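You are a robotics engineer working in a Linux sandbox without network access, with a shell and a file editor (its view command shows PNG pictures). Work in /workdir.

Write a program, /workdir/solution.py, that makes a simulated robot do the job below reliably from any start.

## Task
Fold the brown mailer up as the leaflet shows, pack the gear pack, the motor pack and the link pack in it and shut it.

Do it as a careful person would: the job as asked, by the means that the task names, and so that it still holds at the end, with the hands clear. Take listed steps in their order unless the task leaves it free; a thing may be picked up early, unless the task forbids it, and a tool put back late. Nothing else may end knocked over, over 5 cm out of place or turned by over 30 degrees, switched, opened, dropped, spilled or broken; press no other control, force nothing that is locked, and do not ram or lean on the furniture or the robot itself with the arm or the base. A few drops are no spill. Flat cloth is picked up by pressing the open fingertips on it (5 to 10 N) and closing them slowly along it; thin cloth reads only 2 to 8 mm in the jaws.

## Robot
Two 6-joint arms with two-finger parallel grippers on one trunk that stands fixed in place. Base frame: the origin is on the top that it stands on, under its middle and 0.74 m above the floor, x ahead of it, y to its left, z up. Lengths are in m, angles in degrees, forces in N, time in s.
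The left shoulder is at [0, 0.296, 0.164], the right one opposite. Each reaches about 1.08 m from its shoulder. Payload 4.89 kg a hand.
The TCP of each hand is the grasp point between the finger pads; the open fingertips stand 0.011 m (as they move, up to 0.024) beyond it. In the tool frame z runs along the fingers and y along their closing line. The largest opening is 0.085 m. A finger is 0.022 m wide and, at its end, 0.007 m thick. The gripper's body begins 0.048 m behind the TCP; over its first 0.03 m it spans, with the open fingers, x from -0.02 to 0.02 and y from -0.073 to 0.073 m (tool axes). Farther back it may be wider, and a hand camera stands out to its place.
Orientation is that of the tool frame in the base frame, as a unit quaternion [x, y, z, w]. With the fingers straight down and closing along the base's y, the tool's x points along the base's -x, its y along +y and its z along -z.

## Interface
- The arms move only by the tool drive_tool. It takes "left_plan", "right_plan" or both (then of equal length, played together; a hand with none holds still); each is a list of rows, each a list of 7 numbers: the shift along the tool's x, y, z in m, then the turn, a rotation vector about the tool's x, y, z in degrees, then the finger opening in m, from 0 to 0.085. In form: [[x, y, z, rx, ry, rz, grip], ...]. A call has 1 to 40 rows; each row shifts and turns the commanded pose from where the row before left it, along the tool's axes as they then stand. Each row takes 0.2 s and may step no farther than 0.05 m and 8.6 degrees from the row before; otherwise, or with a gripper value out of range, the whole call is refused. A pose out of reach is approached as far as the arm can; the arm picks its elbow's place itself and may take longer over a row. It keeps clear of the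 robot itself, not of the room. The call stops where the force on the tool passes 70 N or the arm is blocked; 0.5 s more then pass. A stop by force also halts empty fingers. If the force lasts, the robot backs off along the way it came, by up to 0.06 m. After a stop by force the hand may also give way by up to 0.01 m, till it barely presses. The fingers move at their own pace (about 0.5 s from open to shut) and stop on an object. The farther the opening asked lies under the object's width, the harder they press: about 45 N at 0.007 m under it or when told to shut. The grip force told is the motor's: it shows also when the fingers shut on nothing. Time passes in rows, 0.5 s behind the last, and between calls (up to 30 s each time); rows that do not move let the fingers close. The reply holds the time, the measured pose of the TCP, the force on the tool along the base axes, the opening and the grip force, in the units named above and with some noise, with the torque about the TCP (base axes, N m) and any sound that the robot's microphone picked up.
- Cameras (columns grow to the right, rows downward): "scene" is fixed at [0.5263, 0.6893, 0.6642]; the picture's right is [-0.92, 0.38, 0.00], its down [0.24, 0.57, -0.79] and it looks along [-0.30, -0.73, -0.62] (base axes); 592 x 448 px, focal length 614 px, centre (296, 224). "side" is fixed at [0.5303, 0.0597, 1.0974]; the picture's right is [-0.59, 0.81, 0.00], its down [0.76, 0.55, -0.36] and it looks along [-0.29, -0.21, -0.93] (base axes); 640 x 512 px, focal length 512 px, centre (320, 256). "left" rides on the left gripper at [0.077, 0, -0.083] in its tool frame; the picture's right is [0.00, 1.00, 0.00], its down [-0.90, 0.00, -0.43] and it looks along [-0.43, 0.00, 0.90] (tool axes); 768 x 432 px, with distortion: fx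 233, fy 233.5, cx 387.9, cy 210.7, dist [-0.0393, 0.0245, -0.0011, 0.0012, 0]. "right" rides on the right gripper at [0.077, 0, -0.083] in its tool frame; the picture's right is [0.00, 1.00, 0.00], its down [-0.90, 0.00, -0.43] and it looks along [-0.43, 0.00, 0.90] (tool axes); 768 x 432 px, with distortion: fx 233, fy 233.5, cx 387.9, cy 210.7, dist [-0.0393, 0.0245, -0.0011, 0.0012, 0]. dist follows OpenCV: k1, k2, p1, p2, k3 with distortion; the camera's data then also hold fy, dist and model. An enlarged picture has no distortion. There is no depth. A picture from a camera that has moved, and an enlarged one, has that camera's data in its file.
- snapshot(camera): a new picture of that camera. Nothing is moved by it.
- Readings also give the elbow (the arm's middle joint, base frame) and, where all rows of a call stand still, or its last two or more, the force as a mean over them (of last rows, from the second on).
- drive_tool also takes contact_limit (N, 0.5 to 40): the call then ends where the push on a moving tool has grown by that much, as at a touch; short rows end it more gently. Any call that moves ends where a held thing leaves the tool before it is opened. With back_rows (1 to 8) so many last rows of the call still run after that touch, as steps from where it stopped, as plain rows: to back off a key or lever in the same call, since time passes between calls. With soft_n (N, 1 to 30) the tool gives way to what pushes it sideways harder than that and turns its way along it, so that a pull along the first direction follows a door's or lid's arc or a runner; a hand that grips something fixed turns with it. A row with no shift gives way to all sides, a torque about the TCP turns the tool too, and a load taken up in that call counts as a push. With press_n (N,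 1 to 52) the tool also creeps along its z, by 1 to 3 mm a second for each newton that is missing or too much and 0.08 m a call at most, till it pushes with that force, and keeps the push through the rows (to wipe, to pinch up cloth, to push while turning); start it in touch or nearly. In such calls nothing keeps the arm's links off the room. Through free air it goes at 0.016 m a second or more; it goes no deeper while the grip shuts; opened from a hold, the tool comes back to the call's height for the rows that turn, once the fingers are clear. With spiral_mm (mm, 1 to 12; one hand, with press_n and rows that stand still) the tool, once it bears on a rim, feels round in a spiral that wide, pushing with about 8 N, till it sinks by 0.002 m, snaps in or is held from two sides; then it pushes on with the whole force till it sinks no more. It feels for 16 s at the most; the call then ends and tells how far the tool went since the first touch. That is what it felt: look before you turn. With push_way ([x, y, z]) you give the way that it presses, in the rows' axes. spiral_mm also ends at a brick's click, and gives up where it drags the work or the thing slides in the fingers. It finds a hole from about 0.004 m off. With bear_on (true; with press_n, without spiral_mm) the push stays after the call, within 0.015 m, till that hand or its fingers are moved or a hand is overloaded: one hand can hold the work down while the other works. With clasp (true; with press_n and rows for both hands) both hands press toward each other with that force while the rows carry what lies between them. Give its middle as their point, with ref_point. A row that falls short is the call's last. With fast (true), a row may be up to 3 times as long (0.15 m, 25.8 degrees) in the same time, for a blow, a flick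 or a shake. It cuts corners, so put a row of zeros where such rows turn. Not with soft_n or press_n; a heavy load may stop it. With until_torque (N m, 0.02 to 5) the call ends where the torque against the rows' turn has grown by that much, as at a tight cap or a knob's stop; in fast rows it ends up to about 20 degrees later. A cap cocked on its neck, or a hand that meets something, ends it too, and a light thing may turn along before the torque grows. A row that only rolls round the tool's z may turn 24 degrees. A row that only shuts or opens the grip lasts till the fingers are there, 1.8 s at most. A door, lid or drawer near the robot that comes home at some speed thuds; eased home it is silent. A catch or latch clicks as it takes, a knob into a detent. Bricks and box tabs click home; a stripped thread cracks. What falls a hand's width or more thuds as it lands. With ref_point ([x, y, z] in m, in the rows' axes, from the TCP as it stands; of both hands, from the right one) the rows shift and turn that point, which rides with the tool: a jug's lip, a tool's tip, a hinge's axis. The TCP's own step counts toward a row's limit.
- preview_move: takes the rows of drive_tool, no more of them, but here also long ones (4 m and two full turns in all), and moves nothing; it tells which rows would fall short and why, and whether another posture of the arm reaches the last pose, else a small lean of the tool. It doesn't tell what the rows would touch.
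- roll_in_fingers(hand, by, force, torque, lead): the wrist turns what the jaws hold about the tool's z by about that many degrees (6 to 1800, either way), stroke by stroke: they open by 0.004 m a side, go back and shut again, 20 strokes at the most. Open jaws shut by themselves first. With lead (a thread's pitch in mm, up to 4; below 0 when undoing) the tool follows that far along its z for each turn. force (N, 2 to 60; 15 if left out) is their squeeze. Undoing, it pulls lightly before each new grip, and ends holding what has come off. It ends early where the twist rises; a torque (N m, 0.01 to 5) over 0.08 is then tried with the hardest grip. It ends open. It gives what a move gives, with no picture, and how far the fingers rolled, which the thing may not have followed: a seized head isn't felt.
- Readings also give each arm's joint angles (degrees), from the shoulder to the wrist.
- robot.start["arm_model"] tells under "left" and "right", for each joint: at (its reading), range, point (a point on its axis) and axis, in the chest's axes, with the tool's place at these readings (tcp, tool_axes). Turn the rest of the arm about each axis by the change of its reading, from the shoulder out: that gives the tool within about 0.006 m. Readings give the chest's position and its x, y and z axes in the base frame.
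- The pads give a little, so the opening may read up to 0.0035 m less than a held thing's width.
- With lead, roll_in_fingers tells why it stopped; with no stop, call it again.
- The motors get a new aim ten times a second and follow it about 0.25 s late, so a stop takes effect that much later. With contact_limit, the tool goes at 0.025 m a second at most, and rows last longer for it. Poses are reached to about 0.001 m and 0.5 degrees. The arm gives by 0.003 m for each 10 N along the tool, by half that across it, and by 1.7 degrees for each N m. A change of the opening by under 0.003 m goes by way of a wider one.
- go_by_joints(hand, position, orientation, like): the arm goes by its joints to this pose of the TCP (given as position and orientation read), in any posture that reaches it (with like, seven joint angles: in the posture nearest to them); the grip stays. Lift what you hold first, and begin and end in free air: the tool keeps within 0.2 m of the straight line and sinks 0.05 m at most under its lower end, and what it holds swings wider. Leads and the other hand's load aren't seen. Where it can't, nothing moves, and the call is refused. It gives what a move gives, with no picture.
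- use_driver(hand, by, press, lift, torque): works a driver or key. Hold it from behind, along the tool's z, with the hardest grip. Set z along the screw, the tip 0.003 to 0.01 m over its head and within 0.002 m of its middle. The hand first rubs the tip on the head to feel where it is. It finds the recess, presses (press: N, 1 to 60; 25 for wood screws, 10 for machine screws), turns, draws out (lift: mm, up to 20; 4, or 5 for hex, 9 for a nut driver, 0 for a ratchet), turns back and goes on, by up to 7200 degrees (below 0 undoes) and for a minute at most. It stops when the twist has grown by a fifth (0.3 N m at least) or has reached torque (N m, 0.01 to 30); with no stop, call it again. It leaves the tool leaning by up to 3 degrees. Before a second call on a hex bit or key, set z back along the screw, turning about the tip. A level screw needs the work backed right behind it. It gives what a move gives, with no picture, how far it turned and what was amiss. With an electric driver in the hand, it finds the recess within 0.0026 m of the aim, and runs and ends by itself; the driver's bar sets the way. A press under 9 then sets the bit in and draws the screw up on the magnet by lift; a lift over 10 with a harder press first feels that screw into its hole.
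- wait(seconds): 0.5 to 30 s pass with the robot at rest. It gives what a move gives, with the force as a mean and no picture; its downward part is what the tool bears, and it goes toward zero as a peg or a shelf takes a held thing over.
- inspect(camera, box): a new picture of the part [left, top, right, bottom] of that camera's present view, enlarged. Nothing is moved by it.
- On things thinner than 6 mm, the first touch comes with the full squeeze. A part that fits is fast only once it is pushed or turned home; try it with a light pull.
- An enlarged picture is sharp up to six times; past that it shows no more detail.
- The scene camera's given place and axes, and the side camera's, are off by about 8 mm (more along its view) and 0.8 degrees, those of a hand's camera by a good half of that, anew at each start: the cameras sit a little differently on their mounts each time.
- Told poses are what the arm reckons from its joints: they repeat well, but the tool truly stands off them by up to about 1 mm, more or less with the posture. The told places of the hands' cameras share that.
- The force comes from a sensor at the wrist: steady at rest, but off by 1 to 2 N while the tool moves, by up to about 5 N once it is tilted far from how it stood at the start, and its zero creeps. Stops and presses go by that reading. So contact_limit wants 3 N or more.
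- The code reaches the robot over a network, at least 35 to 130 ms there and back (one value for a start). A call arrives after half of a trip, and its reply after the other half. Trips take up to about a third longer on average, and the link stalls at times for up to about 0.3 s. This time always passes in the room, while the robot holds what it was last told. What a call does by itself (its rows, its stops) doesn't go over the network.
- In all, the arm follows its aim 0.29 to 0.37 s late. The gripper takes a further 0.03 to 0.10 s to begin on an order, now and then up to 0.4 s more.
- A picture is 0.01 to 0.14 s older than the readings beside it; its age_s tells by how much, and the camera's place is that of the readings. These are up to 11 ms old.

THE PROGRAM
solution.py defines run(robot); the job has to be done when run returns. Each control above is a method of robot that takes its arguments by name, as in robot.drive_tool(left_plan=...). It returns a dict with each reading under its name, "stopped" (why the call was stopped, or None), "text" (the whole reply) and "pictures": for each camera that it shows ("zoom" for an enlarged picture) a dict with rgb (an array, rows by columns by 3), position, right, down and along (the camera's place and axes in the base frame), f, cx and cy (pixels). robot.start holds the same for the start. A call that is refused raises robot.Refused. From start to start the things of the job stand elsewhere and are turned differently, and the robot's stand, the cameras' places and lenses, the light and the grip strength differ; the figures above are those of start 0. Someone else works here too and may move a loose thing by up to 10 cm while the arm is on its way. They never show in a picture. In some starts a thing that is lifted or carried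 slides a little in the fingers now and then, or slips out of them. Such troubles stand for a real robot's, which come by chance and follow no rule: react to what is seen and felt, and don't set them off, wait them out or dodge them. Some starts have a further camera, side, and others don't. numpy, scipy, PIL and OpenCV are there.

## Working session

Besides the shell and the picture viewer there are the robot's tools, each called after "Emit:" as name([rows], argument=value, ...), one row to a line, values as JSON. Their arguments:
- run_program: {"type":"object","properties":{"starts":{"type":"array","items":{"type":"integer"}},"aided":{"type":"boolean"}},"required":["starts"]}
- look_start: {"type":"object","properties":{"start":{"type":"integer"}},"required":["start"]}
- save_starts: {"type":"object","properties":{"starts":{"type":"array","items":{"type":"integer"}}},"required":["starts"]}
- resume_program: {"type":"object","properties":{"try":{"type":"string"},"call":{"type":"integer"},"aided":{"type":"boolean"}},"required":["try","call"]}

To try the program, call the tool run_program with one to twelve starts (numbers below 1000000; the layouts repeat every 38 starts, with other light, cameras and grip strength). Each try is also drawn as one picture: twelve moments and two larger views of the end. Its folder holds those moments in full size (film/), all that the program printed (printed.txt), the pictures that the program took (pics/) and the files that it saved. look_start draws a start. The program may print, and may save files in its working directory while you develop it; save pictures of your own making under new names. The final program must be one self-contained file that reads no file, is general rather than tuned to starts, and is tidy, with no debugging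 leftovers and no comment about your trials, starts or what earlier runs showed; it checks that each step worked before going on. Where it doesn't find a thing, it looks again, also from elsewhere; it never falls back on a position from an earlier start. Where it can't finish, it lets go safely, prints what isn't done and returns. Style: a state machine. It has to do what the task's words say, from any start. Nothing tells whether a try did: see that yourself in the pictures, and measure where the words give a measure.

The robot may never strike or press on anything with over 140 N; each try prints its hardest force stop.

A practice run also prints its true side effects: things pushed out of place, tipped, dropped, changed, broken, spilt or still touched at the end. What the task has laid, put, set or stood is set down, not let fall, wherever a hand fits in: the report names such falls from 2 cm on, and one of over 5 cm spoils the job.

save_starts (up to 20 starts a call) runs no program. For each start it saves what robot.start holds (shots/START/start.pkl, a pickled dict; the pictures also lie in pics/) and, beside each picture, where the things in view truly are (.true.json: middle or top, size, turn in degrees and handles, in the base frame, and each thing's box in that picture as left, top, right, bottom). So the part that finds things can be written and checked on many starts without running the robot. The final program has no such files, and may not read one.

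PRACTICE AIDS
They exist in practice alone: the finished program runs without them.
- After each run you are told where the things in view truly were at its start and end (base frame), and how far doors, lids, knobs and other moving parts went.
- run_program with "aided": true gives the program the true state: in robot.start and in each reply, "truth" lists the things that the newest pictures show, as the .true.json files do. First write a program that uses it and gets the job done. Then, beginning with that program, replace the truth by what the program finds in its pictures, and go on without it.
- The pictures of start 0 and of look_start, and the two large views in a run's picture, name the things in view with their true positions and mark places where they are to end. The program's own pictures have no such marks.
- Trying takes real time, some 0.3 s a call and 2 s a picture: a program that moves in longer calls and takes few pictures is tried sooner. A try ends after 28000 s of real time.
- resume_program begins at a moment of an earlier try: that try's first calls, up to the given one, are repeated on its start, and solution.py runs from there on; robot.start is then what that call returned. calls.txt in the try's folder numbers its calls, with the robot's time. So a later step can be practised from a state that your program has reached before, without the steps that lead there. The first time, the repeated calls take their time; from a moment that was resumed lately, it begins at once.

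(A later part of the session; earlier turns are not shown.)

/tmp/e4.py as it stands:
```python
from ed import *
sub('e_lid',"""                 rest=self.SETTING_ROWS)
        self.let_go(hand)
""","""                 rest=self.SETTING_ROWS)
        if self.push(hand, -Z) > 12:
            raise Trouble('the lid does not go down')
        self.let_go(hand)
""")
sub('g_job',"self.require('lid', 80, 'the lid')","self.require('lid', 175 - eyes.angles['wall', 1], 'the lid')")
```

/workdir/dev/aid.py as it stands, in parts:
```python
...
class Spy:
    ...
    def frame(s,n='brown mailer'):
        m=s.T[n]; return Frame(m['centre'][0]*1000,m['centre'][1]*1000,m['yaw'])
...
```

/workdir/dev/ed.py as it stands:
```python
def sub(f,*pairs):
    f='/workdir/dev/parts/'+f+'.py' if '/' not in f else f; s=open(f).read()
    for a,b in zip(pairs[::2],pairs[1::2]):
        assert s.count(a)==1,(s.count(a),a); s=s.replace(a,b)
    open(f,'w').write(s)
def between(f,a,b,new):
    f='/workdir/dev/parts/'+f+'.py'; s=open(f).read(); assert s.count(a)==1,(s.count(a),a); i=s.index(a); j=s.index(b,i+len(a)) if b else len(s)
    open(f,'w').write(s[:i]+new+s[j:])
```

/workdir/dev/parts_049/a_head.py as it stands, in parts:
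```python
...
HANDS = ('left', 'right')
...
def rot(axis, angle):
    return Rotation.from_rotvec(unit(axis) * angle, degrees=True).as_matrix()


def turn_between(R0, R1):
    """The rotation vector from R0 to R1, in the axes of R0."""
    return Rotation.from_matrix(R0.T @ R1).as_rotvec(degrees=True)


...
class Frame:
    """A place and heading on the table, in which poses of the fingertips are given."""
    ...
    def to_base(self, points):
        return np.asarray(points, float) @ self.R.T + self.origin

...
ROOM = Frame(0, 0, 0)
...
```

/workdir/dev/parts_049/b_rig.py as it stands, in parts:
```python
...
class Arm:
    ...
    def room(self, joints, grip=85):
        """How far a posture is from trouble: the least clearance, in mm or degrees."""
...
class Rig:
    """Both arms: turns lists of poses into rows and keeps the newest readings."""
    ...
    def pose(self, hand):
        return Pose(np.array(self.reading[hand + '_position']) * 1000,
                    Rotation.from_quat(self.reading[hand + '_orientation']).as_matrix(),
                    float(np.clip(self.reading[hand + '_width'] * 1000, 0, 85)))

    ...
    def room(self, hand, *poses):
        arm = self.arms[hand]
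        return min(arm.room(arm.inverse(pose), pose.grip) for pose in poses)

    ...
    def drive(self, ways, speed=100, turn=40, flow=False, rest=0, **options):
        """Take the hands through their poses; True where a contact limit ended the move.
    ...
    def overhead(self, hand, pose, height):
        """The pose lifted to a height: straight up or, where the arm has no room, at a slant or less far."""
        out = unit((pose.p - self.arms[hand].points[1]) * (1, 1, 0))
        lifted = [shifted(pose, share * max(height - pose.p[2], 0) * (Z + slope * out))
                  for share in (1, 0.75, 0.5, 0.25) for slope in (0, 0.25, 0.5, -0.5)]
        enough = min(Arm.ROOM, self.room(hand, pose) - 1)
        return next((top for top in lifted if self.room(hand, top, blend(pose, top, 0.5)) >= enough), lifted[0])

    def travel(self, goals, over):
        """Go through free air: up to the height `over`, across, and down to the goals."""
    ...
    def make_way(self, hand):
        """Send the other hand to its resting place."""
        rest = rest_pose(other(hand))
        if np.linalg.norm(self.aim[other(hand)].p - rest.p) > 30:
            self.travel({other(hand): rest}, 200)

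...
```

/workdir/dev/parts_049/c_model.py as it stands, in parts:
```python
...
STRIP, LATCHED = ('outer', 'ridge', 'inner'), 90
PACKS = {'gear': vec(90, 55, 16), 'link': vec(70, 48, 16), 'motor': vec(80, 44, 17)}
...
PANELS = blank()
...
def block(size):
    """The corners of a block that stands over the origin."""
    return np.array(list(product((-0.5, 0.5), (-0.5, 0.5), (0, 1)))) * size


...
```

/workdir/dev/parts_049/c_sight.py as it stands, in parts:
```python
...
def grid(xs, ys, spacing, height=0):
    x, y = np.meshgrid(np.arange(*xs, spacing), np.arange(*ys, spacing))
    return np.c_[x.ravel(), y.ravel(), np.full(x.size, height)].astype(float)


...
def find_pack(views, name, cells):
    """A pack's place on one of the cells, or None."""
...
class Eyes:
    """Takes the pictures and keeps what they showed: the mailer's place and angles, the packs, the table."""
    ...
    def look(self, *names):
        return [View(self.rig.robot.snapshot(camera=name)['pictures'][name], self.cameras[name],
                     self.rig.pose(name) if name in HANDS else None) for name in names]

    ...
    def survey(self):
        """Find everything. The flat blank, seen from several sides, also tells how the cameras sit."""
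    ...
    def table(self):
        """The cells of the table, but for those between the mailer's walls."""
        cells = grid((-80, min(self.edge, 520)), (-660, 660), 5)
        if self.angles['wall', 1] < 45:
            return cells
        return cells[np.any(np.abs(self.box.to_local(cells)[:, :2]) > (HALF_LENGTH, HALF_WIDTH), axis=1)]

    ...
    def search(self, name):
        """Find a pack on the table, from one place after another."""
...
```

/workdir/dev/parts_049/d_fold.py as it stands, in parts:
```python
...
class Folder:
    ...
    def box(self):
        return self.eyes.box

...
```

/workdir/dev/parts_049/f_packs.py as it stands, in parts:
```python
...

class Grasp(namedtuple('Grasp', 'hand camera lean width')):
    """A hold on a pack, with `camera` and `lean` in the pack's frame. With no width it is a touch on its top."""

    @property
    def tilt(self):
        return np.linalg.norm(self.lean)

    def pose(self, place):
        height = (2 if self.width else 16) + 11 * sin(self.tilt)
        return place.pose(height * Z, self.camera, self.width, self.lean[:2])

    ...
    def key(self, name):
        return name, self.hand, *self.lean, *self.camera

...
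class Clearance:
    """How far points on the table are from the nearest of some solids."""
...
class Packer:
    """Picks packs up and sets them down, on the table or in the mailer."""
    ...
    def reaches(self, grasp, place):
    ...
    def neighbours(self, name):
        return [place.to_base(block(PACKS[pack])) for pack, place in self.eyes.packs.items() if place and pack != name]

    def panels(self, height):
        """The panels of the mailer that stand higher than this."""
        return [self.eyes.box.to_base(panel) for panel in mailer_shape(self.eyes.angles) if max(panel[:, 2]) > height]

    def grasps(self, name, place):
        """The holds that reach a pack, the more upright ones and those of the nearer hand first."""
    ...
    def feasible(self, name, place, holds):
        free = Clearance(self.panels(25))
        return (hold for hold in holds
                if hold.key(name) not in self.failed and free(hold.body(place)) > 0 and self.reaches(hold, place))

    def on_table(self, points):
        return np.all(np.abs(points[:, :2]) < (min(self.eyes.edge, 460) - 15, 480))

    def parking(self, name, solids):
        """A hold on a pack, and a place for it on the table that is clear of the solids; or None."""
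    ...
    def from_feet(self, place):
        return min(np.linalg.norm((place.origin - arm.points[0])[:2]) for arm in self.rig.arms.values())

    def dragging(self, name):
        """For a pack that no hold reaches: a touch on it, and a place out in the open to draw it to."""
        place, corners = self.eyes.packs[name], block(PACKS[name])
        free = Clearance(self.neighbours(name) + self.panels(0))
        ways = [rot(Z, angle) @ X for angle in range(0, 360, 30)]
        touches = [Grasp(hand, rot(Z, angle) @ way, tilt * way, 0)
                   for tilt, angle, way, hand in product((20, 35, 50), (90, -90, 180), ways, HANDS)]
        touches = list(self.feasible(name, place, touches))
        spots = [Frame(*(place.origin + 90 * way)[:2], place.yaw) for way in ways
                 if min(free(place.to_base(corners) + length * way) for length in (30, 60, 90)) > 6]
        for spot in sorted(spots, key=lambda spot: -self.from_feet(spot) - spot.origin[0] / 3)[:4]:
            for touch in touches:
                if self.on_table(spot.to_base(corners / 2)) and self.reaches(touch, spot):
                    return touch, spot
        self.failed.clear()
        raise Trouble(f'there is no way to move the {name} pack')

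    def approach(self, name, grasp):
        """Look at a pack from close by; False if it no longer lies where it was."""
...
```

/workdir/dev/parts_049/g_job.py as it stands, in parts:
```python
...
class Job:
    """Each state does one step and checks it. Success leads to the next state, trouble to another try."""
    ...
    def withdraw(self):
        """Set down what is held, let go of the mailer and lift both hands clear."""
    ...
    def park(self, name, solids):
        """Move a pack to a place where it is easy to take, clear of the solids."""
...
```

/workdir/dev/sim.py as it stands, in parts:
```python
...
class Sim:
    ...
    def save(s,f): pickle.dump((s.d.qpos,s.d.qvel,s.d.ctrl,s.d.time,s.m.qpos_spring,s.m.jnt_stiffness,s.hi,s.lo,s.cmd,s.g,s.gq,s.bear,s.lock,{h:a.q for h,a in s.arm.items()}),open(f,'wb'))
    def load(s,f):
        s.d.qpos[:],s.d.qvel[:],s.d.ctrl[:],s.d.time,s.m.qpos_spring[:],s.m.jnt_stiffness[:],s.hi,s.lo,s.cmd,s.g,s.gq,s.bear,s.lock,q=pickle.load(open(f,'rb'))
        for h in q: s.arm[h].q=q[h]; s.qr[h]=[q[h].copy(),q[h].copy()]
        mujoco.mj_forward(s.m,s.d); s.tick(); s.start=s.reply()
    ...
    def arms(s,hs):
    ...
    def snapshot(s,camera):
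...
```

View /workdir/runs/049_start451/film.png

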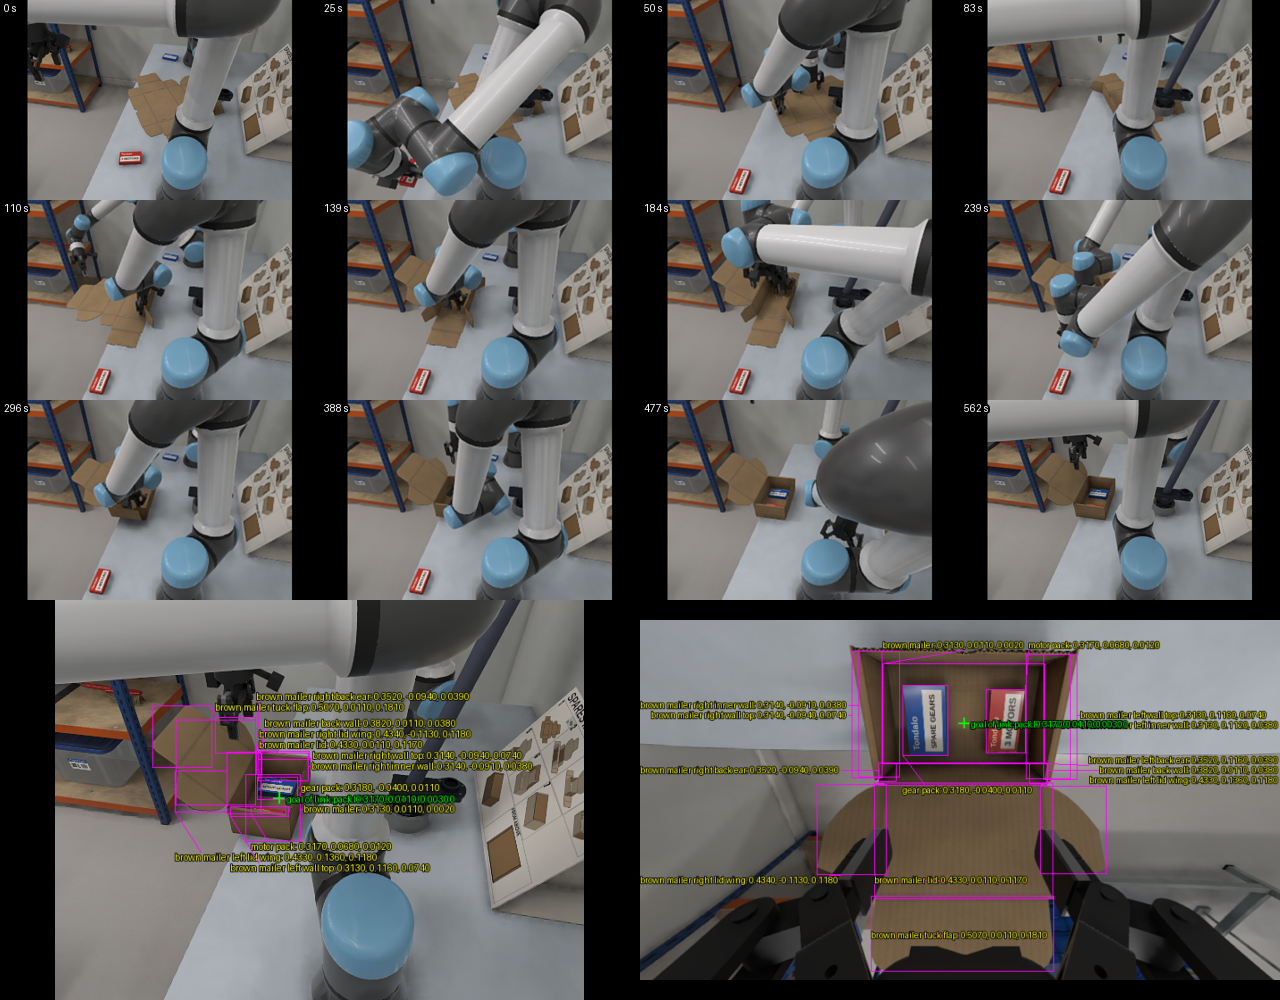

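Emit:
save_starts(starts=[451])

```text
shots/451: start.pkl, pics/000_scene.true.json, pics/000_right.true.json, pics/000_left.true.json, pics/000_side.true.json
```

```bash
cd /workdir && grep -n snapshot runs/049_start451/calls.txt | tail -24 | tr '\n' ';'; ls runs/049_start451/pics | grep png | tail -24 | tr '\n' ' '; python3 - <<'E'
from PIL import Image, ImageDraw
import glob
fs=sorted(glob.glob('runs/049_start451/pics/*.png'))[-22:-10]
W=Image.new('RGB',(512*3,288*4))
for k,f in enumerate(fs):
    im=Image.open(f).resize((512,288)); ImageDraw.Draw(im).text((4,4),f[-14:],fill='yellow'); W.paste(im,(k%3*512,k//3*288))
W.save('/tmp/l451.png')
E
grep -h -A12 '"link pack"' shots/451/pics/*.true.json shots/33/pics/*.true.json | tr -d ' \n' | cut -c1-600; sed -n 255,272p runs/049_start451/calls.txt | tr '\n' ';'
```

```text
219:219 426.7 s snapshot;230:230 445.9 s snapshot;233:233 451.6 s snapshot;244:244 471.7 s snapshot;246:246 475.4 s snapshot;256:256 489.7 s snapshot;257:257 489.8 s snapshot;260:260 494.8 s snapshot;262:262 498.2 s snapshot;263:263 498.4 s snapshot;265:265 501.3 s snapshot;266:266 501.4 s snapshot;272:272 509.3 s snapshot;273:273 509.4 s snapshot;276:276 514.0 s snapshot;282:282 523.2 s snapshot;283:283 523.4 s snapshot;286:286 527.9 s snapshot;292:292 537.1 s snapshot;293:293 537.3 s snapshot;296:296 541.9 s snapshot;302:302 551.1 s snapshot;303:303 551.2 s snapshot;306:306 556.0 s snapshot;258_right.png 270_right.png 273_left.png 285_left.png 287_left.png 298_left.png 299_right.png 302_right.png 304_left.png 305_right.png 307_left.png 308_right.png 315_left.png 316_right.png 319_right.png 325_left.png 326_right.png 329_right.png 336_left.png 337_right.png 340_right.png 346_left.png 347_right.png 350_right.png {"time_s":0.0,"things":[{"name":"brownmailer","centre":[0.188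,-0.002,0.002],"size":[0.216,0.133,0.003],"yaw":123.0,"tilt":0,"foot_top_z":[0.0,0.003]},{"name":"gearpack","centre":[0.217,-0.434,0.008],"size":[0.09,0.055,0.016],"yaw":168.0,"tilt":0,"foot_top_z":[0.0,0.016]},{"name":"brownmailerinside","top":[0.185,-0.004,0.003],"size":[0.172,0.106],"yaw":123.0},{"name":"motorpack","centre":[0.252,0.32,0.009],"size":[0.08,0.044,0.017],"yaw":-167.0,"tilt":0,"foot_top_z":[0.0,0.017]},{"name":"linkpack","centre":[0.028,0.286,0.008],"size":[0.07,0.048,0.016],"yaw":157.0,"tilt":0,"foot_top_z":[0.0,0.01
255 489.6 s drive_tool;256 489.7 s snapshot;257 489.8 s snapshot;258 492.3 s drive_tool;259 494.7 s drive_tool;260 494.8 s snapshot;261 498.1 s drive_tool;262 498.2 s snapshot;263 498.4 s snapshot;264 501.2 s drive_tool;265 501.3 s snapshot;266 501.4 s snapshot;267 503.7 s drive_tool;268 504.6 s drive_tool;269 505.5 s drive_tool;270 506.5 s drive_tool;271 509.2 s drive_tool;272 509.3 s snapshot;
```

View /tmp/l451.png

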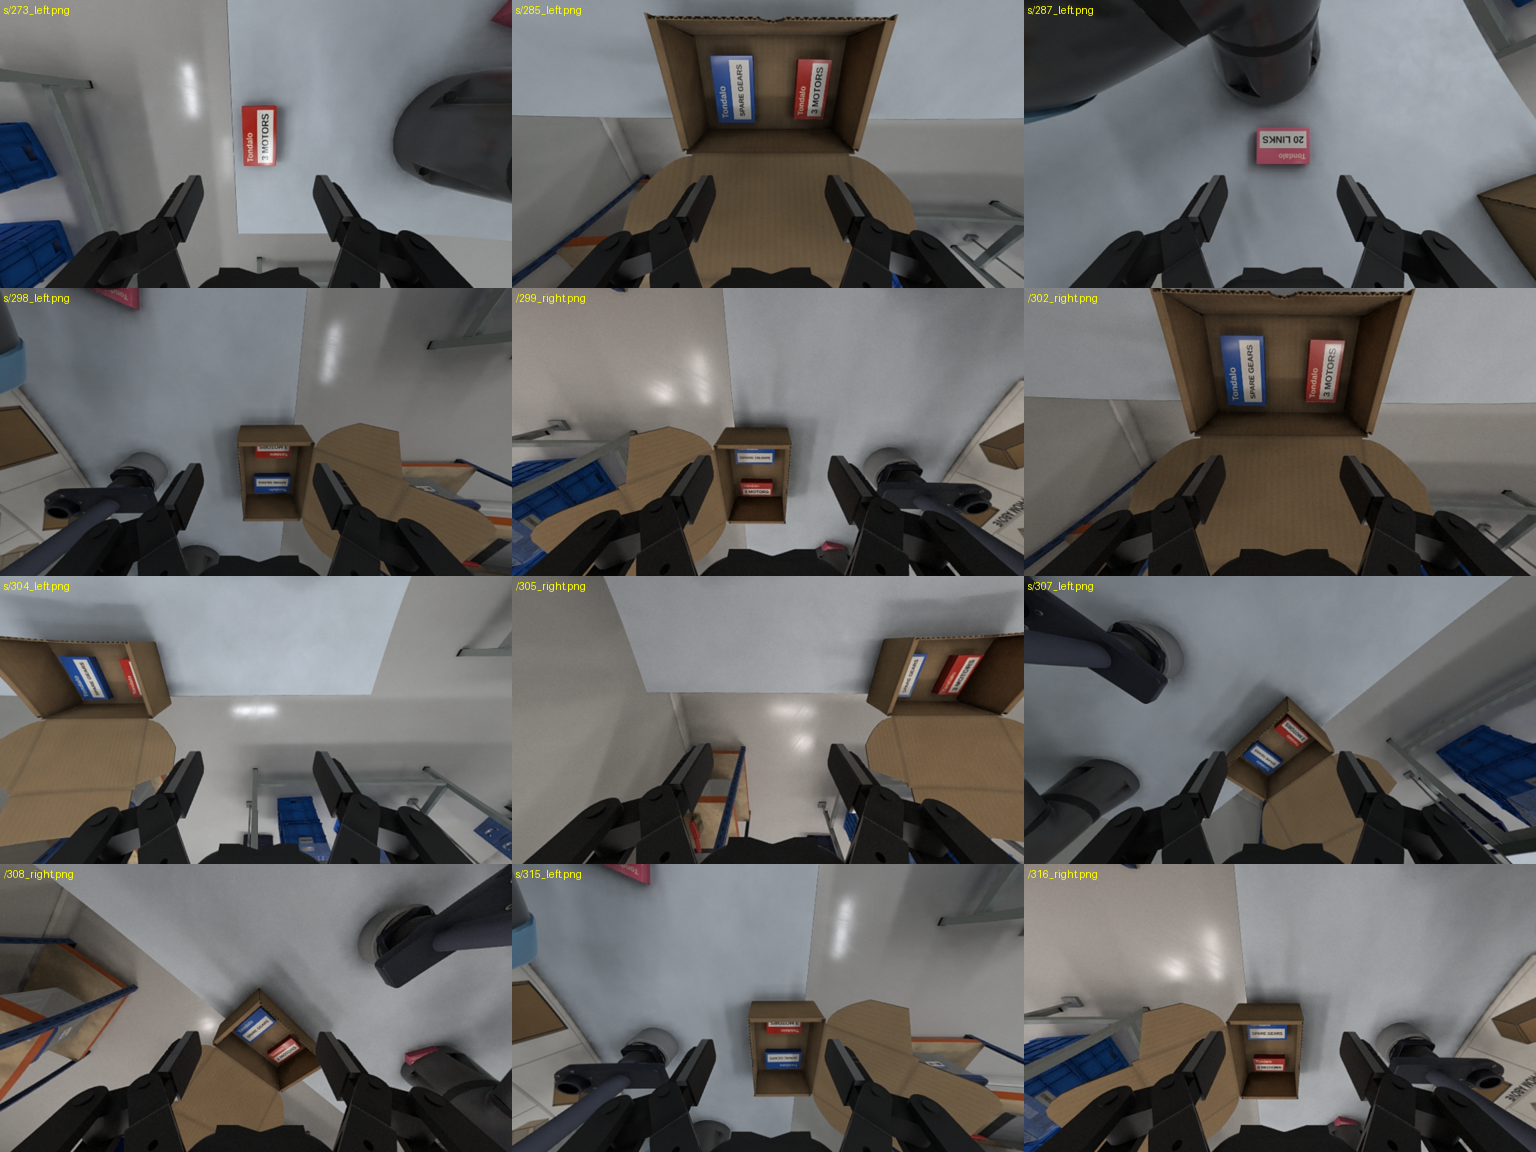

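```bash
cd /workdir && cat > dev/mc.py <<'E'
"""how often is a displaced pack beyond the planner"""
import sys,glob,pickle,json,types,time
from multiprocessing import Pool
for _f in sorted(glob.glob('/workdir/dev/parts/[a-h]_*.py')): exec(compile(open(_f).read(),_f,'exec'),globals())
def world(n):
    st=pickle.load(open(f'/workdir/shots/{n}/start.pkl','rb')); rig=Rig(types.SimpleNamespace(start=st)); eyes=Eyes(rig)
    T={}
    for f in glob.glob(f'/workdir/shots/{n}/pics/*.true.json'):
        for t in json.load(open(f))['things']:
            if t['name'].endswith('pack'): T[t['name'].split()[0]]=Frame(t['centre'][0]*1000,t['centre'][1]*1000,t['yaw'])
    eyes.edge=364 if n%38==33 else 430; eyes.box=Frame(min(325,eyes.edge-55),0,-90); eyes.packs=T
    for k in PANELS:
        if k[0] in ('wall','ear')+STRIP: eyes.angles[k]=90
    eyes.angles['lid']=-45
    return rig,eyes,Packer(rig,eyes)
def outcome(P,name):
    E=P.eyes
    if next((g for g in P.grasps(name,E.packs[name]) if g.fits_in),None): return 'direct',None
    r=P.parking(name,[E.box.to_base(block((400,340,0)))])
    if r: return 'park',r
    try: return 'drag',P.dragging(name)
    except Trouble: return 'none',None
def free_place(rig,E,name,f):
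    pts=f.to_base(grid((-1,1.01),(-1,1.01),.25)*PACKS[name]/2)
    if pts[:,0].max()>E.edge or np.linalg.norm(pts[:,:2],axis=1).min()<55: return False
    if any(np.linalg.norm((pts-a.points[0])[:,:2],axis=1).min()<78 for a in rig.arms.values()): return False
    P=Packer(rig,E); return Clearance(P.neighbours(name)+P.panels(0))(pts)>4
def one(a):
    n,seed=a; rig,E,P=world(n); rng=np.random.default_rng(seed*100+n); out=[]
    for name in list(E.packs):
        old=E.packs[name]; d=rng.uniform(50,100)*rot(Z,rng.uniform(0,360))@X
        f=Frame(*(old.origin+d)[:2],old.yaw+rng.uniform(-20,20))
        if not free_place(rig,E,name,f): continue
        E.packs[name]=f; t=time.time(); o,r=outcome(P,name); k=0
        while o.endswith('drag') and k<3:
            E.packs[name]=r[1]; o2,r=outcome(P,name); o+='>'+o2; k+=1
        out.append((o,n,name,*np.round(f.origin[:2]).astype(int).tolist(),round(f.yaw),round(P.from_feet(f)),round(time.time()-t,1))); E.packs[name]=old
    return out
if __name__=='__main__':
    from collections import Counter
    R=sum(Pool().map(one,[(n,s) for n in range(38) if n!=16 for s in range(int(sys.argv[1]))],1),[])
    print(Counter(r[0] for r in R))
    for r in sorted(R):
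        if 'none' in r[0]: print(r)
E
nproc; time OMP_NUM_THREADS=1 python3 dev/mc.py 8; python3 -c "
import sys; sys.path.insert(0,'dev')
from mc import *
for n in (451,33,0,16,5): r,e,p=world(n); print(n,r.arms['left'].points[:2].round(),r.arms['right'].points[0].round())"
```

```text
2
Counter({'direct': 494, 'park': 140, 'drag>direct': 52, 'none': 16, 'drag>park': 8, 'drag>drag>direct': 6, 'drag>drag>drag>park': 2, 'drag>drag>park': 2, 'drag>drag>drag>direct': 1, 'drag>drag>drag>drag': 1})
('none', 2, 'link', -35, 269, 126, 178, 1.1)
('none', 2, 'link', -26, 244, 142, 196, 1.2)
('none', 3, 'link', -40, 231, -19, 214, 1.1)
('none', 3, 'link', -25, 269, -8, 173, 1.2)
('none', 5, 'link', 151, 348, -143, 116, 1.4)
('none', 6, 'gear', 163, -381, -68, 110, 1.0)
('none', 8, 'gear', 102, -313, -17, 114, 1.0)
('none', 26, 'link', -46, 244, 128, 206, 0.9)
('none', 27, 'motor', -38, 266, -165, 182, 0.8)
('none', 27, 'motor', -21, 294, -173, 150, 0.8)
('none', 29, 'link', 164, 425, 89, 104, 1.3)
('none', 29, 'link', 166, 446, 104, 109, 1.3)
('none', 33, 'link', -57, 263, 145, 196, 0.9)
('none', 33, 'link', -50, 242, 170, 209, 0.9)
('none', 33, 'link', -8, 322, 145, 119, 1.1)
('none', 34, 'link', -20, 305, -94, 140, 1.1)
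451 [[ 60. 420. 164.]
 [ 51. 282. 164.]] [  60. -420.  164.]
33 [[ 60. 420. 164.]
 [ 63. 282. 164.]] [  60. -420.  164.]
0 [[ 60. 420. 164.]
 [ -0. 296. 164.]] [  60. -420.  164.]
16 [[ 60. 420. 164.]
 [ 16. 290. 164.]] [  60. -420.  164.]
5 [[ 60. 420. 164.]
 [ 83. 284. 164.]] [  60. -420.  164.]
real	1m40.975s
user	3m16.038s
sys	0m2.521s
```

```bash
cd /workdir && python3 - <<'E'
for r in ('049_start449','049_start419'):
    L=[l.split() for l in open(f'runs/{r}/calls.txt') if l[0].isdigit()]
    out=[];n=0
    for l in L:
        if l[3]=='snapshot':
            if n: out.append(f'{n}@{l[0]}')
            n=0
        else: n+=1
    print(r,' '.join(out))
E
cat dev/e4.py; cat dev/mku
```

```text
049_start449 2@3 1@6 1@9 2@13 8@22 1@25 2@29 9@39 1@41 3@46 16@63 6@71 15@87 15@104 15@121 23@146 23@171 21@194 23@219 2@223 1@225 10@236 2@239 10@250 1@252 9@262 1@264 10@275 1@277 6@285 11@298 11@311 18@331
049_start419 2@3 1@6 1@9 2@13 9@23 1@26 1@29 1@32 3@37 16@54 6@62 15@78 15@95 15@112 23@137 23@162 25@189 29@220 2@224 2@227 10@238 2@241 4@246 1@248 10@259 1@261 9@271 1@273 10@284 1@286 6@294 11@307 11@320 18@340
def run(robot):
    try: dev_run(robot)
    finally: quiet()
#!/usr/bin/env python3
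# dev/mku RUN call STATE < body : resume experiment for an unaided run (memo rebuilt from its pictures)
import sys,os; sys.path.insert(0,'/workdir/dev')
from vis import *
exec(open('/workdir/dev/aid.py').read())
run,call,state=sys.argv[1],int(sys.argv[2]),sys.argv[3]
class R: pass
s=int(run.split('start')[1]); r=R(); r.start=pickle.load(open(f'/workdir/shots/{s%38}/start.pkl','rb')); J=Job(r); e=J.eyes
snaps=[int(l.split()[0]) for l in open(f'/workdir/runs/{run}/calls.txt') if 'snapshot' in l]; ps=pics(run); assert len(ps)==len(snaps)
def vs(ii): return [View(ps[i],e.cameras[ps[i]['name']],hand_pose(ps[i])) for i in ii]
it=iter([(0,1),(2,3),(4,5)]); e.look_from=lambda *a,**k:vs(next(it)); e.survey(); print('survey',fr(e.box),e.edge,{k:fr(v) for k,v in e.packs.items()})
if state!='FRONT_WALL':
    M=[m for m in pickle.load(open('/workdir/runs/034_start53/log.pkl','rb'))['states'] if m['state']==state][0]
    e.angles=M['eyes']['angles']
    if state!='BACK_WALL': e.box=Frame(*M['eyes']['box'])
k=max(i for i,c in enumerate(snaps) if c<=call); e.look_from=lambda *a,**kw:vs((k-1,k)); e.watch(); print(fr(e.box),{k:round(v) for k,v in e.angles.items()})
open('/workdir/dev/e6.py','w').write('inf=np.inf\nMEMO='+repr(dict(state=state,call=call,eyes=eyes_state(e),grips={h:85. for h in HANDS}))+'\n'+sys.stdin.read())
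os.system('/workdir/dev/build dev/e6.py')
```

```bash
cd /workdir && python3 - <<'E'
from PIL import Image
P='runs/049_start451/pics/'
a=Image.open(P+'308_right.png').crop((560,230,768,386)).resize((624,468),Image.LANCZOS)
b=Image.open(P+'298_left.png').crop((60,0,268,156)).resize((624,468),Image.LANCZOS)
W=Image.new('RGB',(1248,468)); W.paste(a,(0,0)); W.paste(b,(624,0)); W.save('/tmp/z451.png')
E
sed -n 46,64p runs/049_start449/calls.txt | cut -d' ' -f1,2 | tr '\n' ';'; echo; python3 - <<'E'
import glob
for d in sorted(glob.glob('/workdir/runs/04[789]_*')):
    L=[l.split() for l in open(d+'/calls.txt') if l[0].isdigit()]
    out=[];n=0
    for l in L:
        if l[3]=='snapshot':
            if n>4: out.append(f'{n}')
            n=0
        else: n+=1
    print(d[-3:],' '.join(out))
E
```

```text
46 68.7;47 71.5;48 72.9;49 74.7;50 76.8;51 78.8;52 79.7;53 80.6;54 83.7;55 85.3;56 88.0;57 95.3;58 97.4;59 98.7;60 100.2;61 101.3;62 104.3;63 104.3;64 104.6;
311 16 6 15 15 15 23 24 23 21 10 9 10 10 6 11 11 18
313 9 16 6 15 15 15 23 23 22 21 9 10 10 10 6 11 11 18
319 16 6 15 16 15 23 23 24 20 9 10 10 9 10 6 11 11 18
320 9 10 12 11 11 16 8 35 8 15 15 9 23 23 24 20 10 10 10 9 10 6 11 11 17
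321 9 16 6 15 15 15 23 23 22 20 10 10 9 10 6 11 11 18
322 10 22 6 15 15 15 23 25 23 20 10 9 10 10 6 11 11 19
323 16 6 15 15 15 23 23 24 20 9 10 10 10 6 11 11 18
324 9 16 6 16 15 15 23 23 22 20 10 10 9 10 6 11 11 18
325 9 16 6 15 15 16 23 24 21 20 10 11 10 6 11 11 17
326 9 16 6 15 15 15 23 23 22 20 10 11 10 10 6 11 11 18
358 9 10 12 12 12 16 8 35 8 15 15 8 23 23 22 20 10 10 10 9 11 6 11 11 17
396 9 9 9 12 12 12 16 8 35 8 15 15 8 23 23 26 21 10 9 10 9 9 10 6 11 11 18
304 9 18 6 15 15 15 23 23 29 29 20 10 9 10 10 6 11 11 18
305 9 16 6 15 15 16 23 23 21 28 10 9 10 10 6 11 12 18
306 10 16 6 15 15 15 23 23 21 20 10 9 10 10 6 11 11 18
308 9 9 16 6 15 15 15 23 23 21 21 10 10 10 6 11 11 18
327 9 16 6 15 15 15 23 23 21 32 10 10 10 10 6 11 11 18
328 9 9 22 6 15 15 15 23 23 23 20 10 10 11 6 11 11 18
329 10 16 6 15 15 15 23 23 22 20 10 10 10 6 11 11 18
330 9 16 6 15 15 15 23 24 21 21 10 9 10 10 6 11 11 17
331 16 6 15 15 15 23 23 22 27 10 10 9 10 6 11 11 18
334 9 9 17 7 15 15 15 23 23 21 20 10 10 10 6 11 12 17
338 16 6 16 15 15 23 23 22 20 11 10 10 10 6 11 11 17
340 9 17 6 15 16 15 23 23 21 20 10 9 10 10 7 11 11 19
419 9 16 6 15 15 15 23 23 25 29 10 10 9 10 6 11 11 18
421 9 16 6 15 15 15 23 24 22 20 10 10 9 10 6 11 11 18
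428 10 9 16 6 15 15 15 23 24 23 20 10 10 10 6 11 11 18
429 10 9 22 7 15 15 15 23 23 21 23 11 8 10 10 10 6 11 11 18
434 9 9 13 11 13 16 8 35 8 15 15 8 23 23 22 20 10 9 10 10 10 6 11 11 17
440 9 16 6 15 15 15 23 23 21 20 9 10 11 9 10 6 11 11 18
446 10 16 6 15 15 15 23 23 21 20 9 10 10 10 6 11 11 17
447 9 16 6 15 15 15 23 23 21 20 11 10 9 10 9 10 6 11 11 17
448 9 9 16 6 15 15 15 23 23 22 20 10 10 10 6 11 11 18
449 8 9 16 6 15 15 15 23 23 21 23 10 10 9 10 6 11 11 18
451 9 16 6 15 15 15 23 23 22 20 9 10 10 9 5 5 5 5
454 9 16 6 15 15 15 23 23 22 20 10 10 9 10 6 11 11 18
```

View /tmp/z451.png

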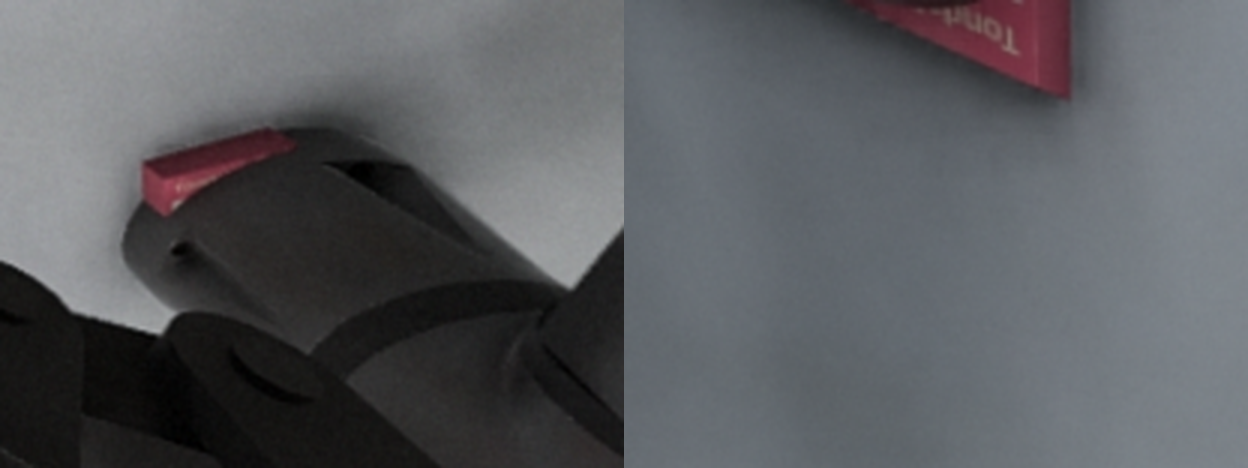

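```bash
cd /workdir && sed -n 244,252p runs/049_start451/calls.txt; cat > solution.py <<'E'
def run(robot):
    open('dev_only')
E
cat > solution.py <<'E'
def run(robot):
    print(robot.start['left_position'], robot.start['left_width'], robot.start['left_ft_force'], robot.start['stopped'])
    r = robot.snapshot(camera='left')
    print([(t['name'], t.get('centre')) for t in r['truth'] if 'link' in t['name']])
    raise SystemExit('probe only')
E
```

```text
244 471.7 s snapshot
245 475.3 s drive_tool
246 475.4 s snapshot
247 476.8 s drive_tool
248 478.7 s drive_tool
249 480.0 s drive_tool
250 482.1 s drive_tool
251 483.1 s drive_tool
252 484.4 s drive_tool
```

Emit:
resume_program(try="049_start451", call=247, aided=true)

```text
start 451: the program crashed; ended at 477 s after 1 calls; force stops 0; side effects: none; picture: runs/051_start451/film.png
truly, at the start (base frame, m): brown mailer middle [0.188, -0.002, 0.002], turned 123.0 degrees; gear pack middle [0.217, -0.434, 0.008], turned 168.0 degrees; brown mailer inside top [0.185, -0.004, 0.003], turned 123.0 degrees; motor pack middle [0.252, 0.32, 0.009], turned -167.0 degrees; brown mailer left front ear middle [0.347, -0.061, 0.002], turned to -0.0 degrees (shut 90.0, open 0.0); brown mailer left inner wall middle [0.31, -0.191, 0.002], turned to 0.0 degrees (shut 90.0, open 0.0); brown mailer left wall top middle [0.288, -0.158, 0.002], turned to 0.0 degrees (shut 90.0, open 0.0); brown mailer left outer wall middle [0.267, -0.124, 0.002], turned to 0.0 degrees (shut 90.0, open 0.0); brown mailer front wall middle [0.275, 0.053, 0.002], turned to 0.0 degrees (shut 90.0, open 0.0); brown mailer right front ear middle [0.201, 0.166, 0.002], turned to -0.0 degrees (shut 90.0, open 0.0)
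truly, at the end (base frame, m): brown mailer middle [0.313, 0.011, 0.002], turned -90.0 degrees; gear pack middle [0.318, -0.04, 0.011], turned -180.0 degrees; brown mailer inside top [0.317, 0.011, 0.003], turned -90.0 degrees; motor pack middle [0.317, 0.068, 0.012], turned 180.0 degrees; link pack middle [0.065, 0.361, 0.008], turned 160.0 degrees; brown mailer left front ear middle [0.277, 0.116, 0.036], turned to 89.6 degrees (shut 90.0, open 0.0); brown mailer left outer wall middle [0.313, 0.119, 0.038], turned to 89.7 degrees (shut 90.0, open 0.0); brown mailer left wall top middle [0.313, 0.116, 0.074], turned to 94.3 degrees (shut 90.0, open 0.0); brown mailer left inner wall middle [0.313, 0.112, 0.038], turned to 85.1 degrees (shut 90.0, open 0.0); brown mailer front wall middle [0.248, 0.01, 0.038], turned to 91.0 degrees (shut 90.0, open 0.0); brown mailer left back ear middle [0.352, 0.116, 0.039], turned to 89.6 degrees (shut 90.0, open 0.0); leaflet middle [-0.265, 0.013, 0.133], turned 89.0 degrees; brown mailer right lid wing middle [0.434, -0.113, 0.118], turned to 0.5 degrees (shut 90.0, open 0.0); brown mailer left lid wing middle [0.433, 0.136, 0.118], turned to 0.1 degrees (shut 90.0, open 0.0); brown mailer back wall middle [0.382, 0.011, 0.038], turned to 86.4 degrees (shut 90.0, open 0.0); brown mailer right front ear middle [0.278, -0.095, 0.036], turned to 89.6 degrees (shut 90.0, open 0.0)
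truly, parts that move: brown mailer left front ear turns from 90 (shut) to 0 (open) degrees: -0 at the start, -77.4 to 149.3 on the way, 89.6 at the end; brown mailer left inner wall turns from 90 (shut) to 0 (open) degrees: 0 at the start, -0.4 to 109.1 on the way, 85.1 at the end; brown mailer left wall top turns from 90 (shut) to 0 (open) degrees: 0 at the start, 0 to 98 on the way, 94.3 at the end; brown mailer left outer wall turns from 90 (shut) to 0 (open) degrees: 0 at the start, -0.1 to 90.4 on the way, 89.7 at the end; brown mailer front wall turns from 90 (shut) to 0 (open) degrees: 0 at the start, 0 to 161.2 on the way, 91 at the end; brown mailer right front ear turns from 90 (shut) to 0 (open) degrees: -0 at the start, -77.4 to 150.4 on the way, 89.6 at the end; brown mailer left back ear turns from 90 (shut) to 0 (open) degrees: 0 at the start, -77.9 to 147.8 on the way, 89.6 at the end; brown mailer right outer wall turns from 90 (shut) to 0 (open) degrees: -0 at the start, -0.1 to 90.4 on the way, 89.6 at the end
[0.0195, 0.2696, 0.0489] 0.0853 [-1.3, -0.5, 0.0] None
[('link pack', [0.065, 0.361, 0.008])]
probe only
```

```bash
cd /workdir && cat > dev/e7.py <<'E'
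def run(robot):
    rig = Rig(robot)
    rig.drive({h: [rig.overhead(h, rig.aim[h], 330)] for h in HANDS}, speed=200)
    foot = rig.arms['left'].points[0] * (1, 1, 0)
    for hand, az, tilt, cam in (('left', -75, 35, 90), ('left', -75, 50, -90), ('left', 0, 50, 90), ('left', 0, 65, 180), ('right', -75, 50, 90), ('right', -60, 65, 180)):
        out = rot(Z, az) @ X
        at = lambda r, z: ROOM.pose(foot + r * out + z * Z, rot(Z, cam) @ out, 0, tilt * out[:2])
        print(hand, az, tilt, cam, [round(rig.room(hand, at(r, 40))) for r in (160, 140, 120, 100, 90)])
        try:
            rig.make_way(hand)
            rig.travel({hand: at(190, 70)}, 160)
        except Trouble as t:
            print('  travel', t); continue
        way = [rig.aim[hand]] + [at(r, 24) for r in range(160, 75, -10)]
        rows = [[float(x) for x in (*a.R.T @ (b.p - a.p) / 1000, *turn_between(a.R, b.R), 0)] for a, b in zip(way, way[1:])]
        print('  ', robot.preview_move(**{hand + '_plan': rows})['text'][:520])
    raise SystemExit('probe only')
E
dev/build dev/e7.py
```

```text
2064 solution.py
```

Emit:
run_program(starts=[33], aided=true)

```text
start 33: the program crashed; ended at 34 s after 19 calls; force stops 0; side effects: none; picture: runs/052_start33/film.png
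truly, at the start (base frame, m): brown mailer middle [0.188, -0.002, 0.002], turned 123.0 degrees; gear pack middle [0.217, -0.434, 0.008], turned 168.0 degrees; brown mailer inside top [0.185, -0.004, 0.003], turned 123.0 degrees; motor pack middle [0.252, 0.32, 0.009], turned -167.0 degrees; link pack middle [0.028, 0.286, 0.008], turned 157.0 degrees; brown mailer left front ear middle [0.347, -0.061, 0.002], turned to -0.0 degrees (shut 90.0, open 0.0); brown mailer left inner wall middle [0.31, -0.191, 0.002], turned to 0.0 degrees (shut 90.0, open 0.0); brown mailer left wall top middle [0.288, -0.158, 0.002], turned to 0.0 degrees (shut 90.0, open 0.0); brown mailer left outer wall middle [0.267, -0.124, 0.002], turned to 0.0 degrees (shut 90.0, open 0.0); brown mailer front wall middle [0.275, 0.053, 0.002], turned to 0.0 degrees (shut 90.0, open 0.0)
truly, at the end (base frame, m): brown mailer middle [0.188, -0.002, 0.002], turned 123.0 degrees; gear pack middle [0.217, -0.434, 0.008], turned 168.0 degrees; brown mailer inside top [0.185, -0.004, 0.003], turned 123.0 degrees; motor pack middle [0.252, 0.32, 0.009], turned -167.0 degrees; link pack middle [0.028, 0.286, 0.008], turned 157.0 degrees; brown mailer right inner wall middle [0.067, 0.186, 0.002], turned to 0.0 degrees (shut 90.0, open 0.0); brown mailer right wall top middle [0.088, 0.153, 0.002], turned to 0.0 degrees (shut 90.0, open 0.0); brown mailer right outer wall middle [0.11, 0.12, 0.002], turned to -0.0 degrees (shut 90.0, open 0.0); brown mailer right front ear middle [0.201, 0.166, 0.002], turned to -0.0 degrees (shut 90.0, open 0.0); brown mailer right back ear middle [0.03, 0.056, 0.002], turned to 0.0 degrees (shut 90.0, open 0.0); brown mailer front wall middle [0.275, 0.053, 0.002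], turned to 0.0 degrees (shut 90.0, open 0.0); brown mailer back wall middle [0.102, -0.058, 0.002], turned to -0.0 degrees (shut 90.0, open 0.0); brown mailer right lid wing middle [-0.052, -0.009, 0.002], turned to 0.0 degrees (shut 90.0, open 0.0); brown mailer lid middle [0.016, -0.113, 0.002], turned to -0.0 degrees (shut 90.0, open 0.0); brown mailer left front ear middle [0.347, -0.061, 0.002], turned to -0.0 degrees (shut 90.0, open 0.0); brown mailer left outer wall middle [0.267, -0.124, 0.002], turned to 0.0 degrees (shut 90.0, open 0.0)
truly, parts that move: brown mailer left front ear turns from 90 (shut) to 0 (open) degrees: -0 at the start, -0 to -0 on the way, -0 at the end; brown mailer left inner wall turns from 90 (shut) to 0 (open) degrees: 0 at the start, 0 to 0 on the way, 0 at the end; brown mailer left wall top turns from 90 (shut) to 0 (open) degrees: 0 at the start, 0 to 0 on the way, 0 at the end; brown mailer left outer wall turns from 90 (shut) to 0 (open) degrees: 0 at the start, 0 to 0 on the way, 0 at the end; brown mailer front wall turns from 90 (shut) to 0 (open) degrees: 0 at the start, 0 to 0 on the way, 0 at the end; brown mailer right inner wall turns from 90 (shut) to 0 (open) degrees: 0 at the start, 0 to 0 on the way, 0 at the end; brown mailer right wall top turns from 90 (shut) to 0 (open) degrees: 0 at the start, 0 to 0 on the way, 0 at the end; brown mailer right outer wall turns from 90 (shut) to 0 (open) degrees: -0 at the start, -0 to -0 on the way, -0 at the end
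left -75 35 90 [50, 44, 26, 6, -4]
   left hand would fall short: row 8, 9 (row 8: the arm would meet the robot's body; short by 0.013 m and 0.0 degrees; no clear posture reaches the last pose from here)
left -75 50 -90 [65, 50, 30, 10, 0]
   left hand would fall short: row 8, 9 (row 8: the arm would meet the robot's body; short by 0.01 m and 0.0 degrees; no clear posture reaches the last pose from here)
left 0 50 90 [65, 50, 30, 10, 0]
   left hand would fall short: row 7, 8, 9 (row 7: the arm would meet the robot's body; short by 0.006 m and 0.0 degrees; no clear posture reaches the last pose from here)
left 0 65 180 [73, 54, 34, 14, 4]
   left hand would fall short: row 7, 8, 9 (row 7: the arm would meet the robot's body; short by 0.009 m and 0.0 degrees; no clear posture reaches the last pose from here)
right -75 50 90 [5, 1, 2, 8, 12]
  travel the right hand fell short of its aim
right -60 65 180 [29, 26, 23, 20, 19]
  travel the right hand fell short of its aim
probe only
```

```bash
cd /workdir && PYTHONPATH=dev python3 - <<'E'
from ed import *
sub('f_packs', '''class Grasp(namedtuple('Grasp', 'hand camera lean width')):
    """A hold on a pack, with `camera` and `lean` in the pack's frame. With no width it is a touch on its top."""
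''', '''class Grasp(namedtuple('Grasp', 'hand camera lean width point', defaults=[np.zeros(3)])):
    """A hold on a pack, given in the pack's frame. With no width it is a touch on its top."""
''')
sub('f_packs', "place.pose(height * Z, self.camera", "place.pose(self.point + height * Z, self.camera")
sub('f_packs', "return name, self.hand, *self.lean, *self.camera", "return name, self.hand, *self.lean, *self.camera, *self.point")
sub('f_packs', '''        touches = [Grasp(hand, rot(Z, angle) @ way, tilt * way, 0)
                   for tilt, angle, way, hand in product((20, 35, 50), (90, -90, 180), ways, HANDS)]
        touches = list(self.feasible(name, place, touches))
''', '')
sub('f_packs', '''        for spot in sorted(spots, key=lambda spot: -self.from_feet(spot) - spot.origin[0] / 3)[:4]:
            for touch in touches:
                if self.on_table(spot.to_base(corners / 2)) and self.reaches(touch, spot):
                    return touch, spot
''', '''        spots.sort(key=lambda spot: -self.from_feet(spot) - spot.origin[0] / 3)
        # The middle of its top is best; where no finger gets there, a point near its rim will do.
        for point in np.array(list(product((0, 1, -1), (0, 1, -1), [0]))) * (PACKS[name] / 2 - 11):
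            touches = [Grasp(hand, rot(Z, angle) @ way, tilt * way, 0, point)
                       for tilt, angle, way, hand in product((20, 35, 50, 62), (90, -90, 180), ways, HANDS)]
            for spot, touch in product(spots[:4], self.feasible(name, place, touches)):
                if self.on_table(spot.to_base(corners / 2)) and self.reaches(touch, spot):
                    return touch, spot
''')
E
time OMP_NUM_THREADS=1 python3 dev/mc.py 8
```

```text
Counter({'direct': 494, 'park': 140, 'drag>direct': 56, 'drag>park': 16, 'drag>drag>direct': 9, 'drag>drag>drag>park': 2, 'drag>drag>park': 2, 'drag>drag>drag>direct': 1, 'drag>drag>drag>drag': 1, 'none': 1})
('none', 33, 'link', -57, 263, 145, 196, 6.1)
real	2m4.498s
user	4m3.234s
sys	0m2.348s
```

```bash
cd /workdir && cat > dev/e7.py <<'E'
def run(robot):
    J = Job(robot); J.survey(); E, P, name = J.eyes, J.packer, 'link'
    show = lambda f: f and (*f.origin[:2].round().tolist(), round(f.yaw))
    for _ in range(3):
        place = E.packs[name]
        goal = min([(160, 405), (-8, 322), (-35, 269)], key=lambda g: np.hypot(*(place.origin[:2] - {160: (215, 377), -8: (28, 286), -35: (61, 281)}[g[0]]))) if not _ else goal
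        if np.hypot(*(place.origin[:2] - goal)) < 8: break
        spot = Frame(*goal, place.yaw); ways = [rot(Z, a) @ X for a in range(0, 360, 30)]
        ts = (Grasp('left', rot(Z, a) @ w, t * w, 0, pt) for pt in np.array(list(product((0, 1, -1), (0, 1, -1), [0]))) * (PACKS[name] / 2 - 11)
              for t, a, w in product((20, 35, 50, 62), (90, -90, 180), ways))
        touch = next((t for t in ts if P.reaches(t, spot) and P.reaches(t, place)), None)
        if not touch: print('no push'); break
        P.approach(name, touch); P.drag(name, touch, spot); P.failed.clear()
        E.packs[name] = find_pack(E.look('left'), name, E.table()); print('pushed', show(place), show(E.packs[name]), touch.point, touch.tilt)
    drag = P.drag
    def logged(n, t, s): print('  drag', t.hand, t.point, round(t.tilt), show(s)); drag(n, t, s)
    P.drag = logged
    for k in PANELS:
        if k[0] in ('wall', 'ear') + STRIP: E.angles[k] = 90
    for _ in range(6):
        if not E.packs[name]: E.search(name)
        if next((g for g in P.grasps(name, E.packs[name]) if g.fits_in), None): print('OK'); break
        try: J.park(name, [E.box.to_base(block((400, 340, 0)))])
        except Trouble as t: print('trouble', t); J.withdraw()
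        print(show(E.packs[name]))
    raise SystemExit('probe only')
E
dev/build dev/e7.py
```

```text
2074 solution.py
```

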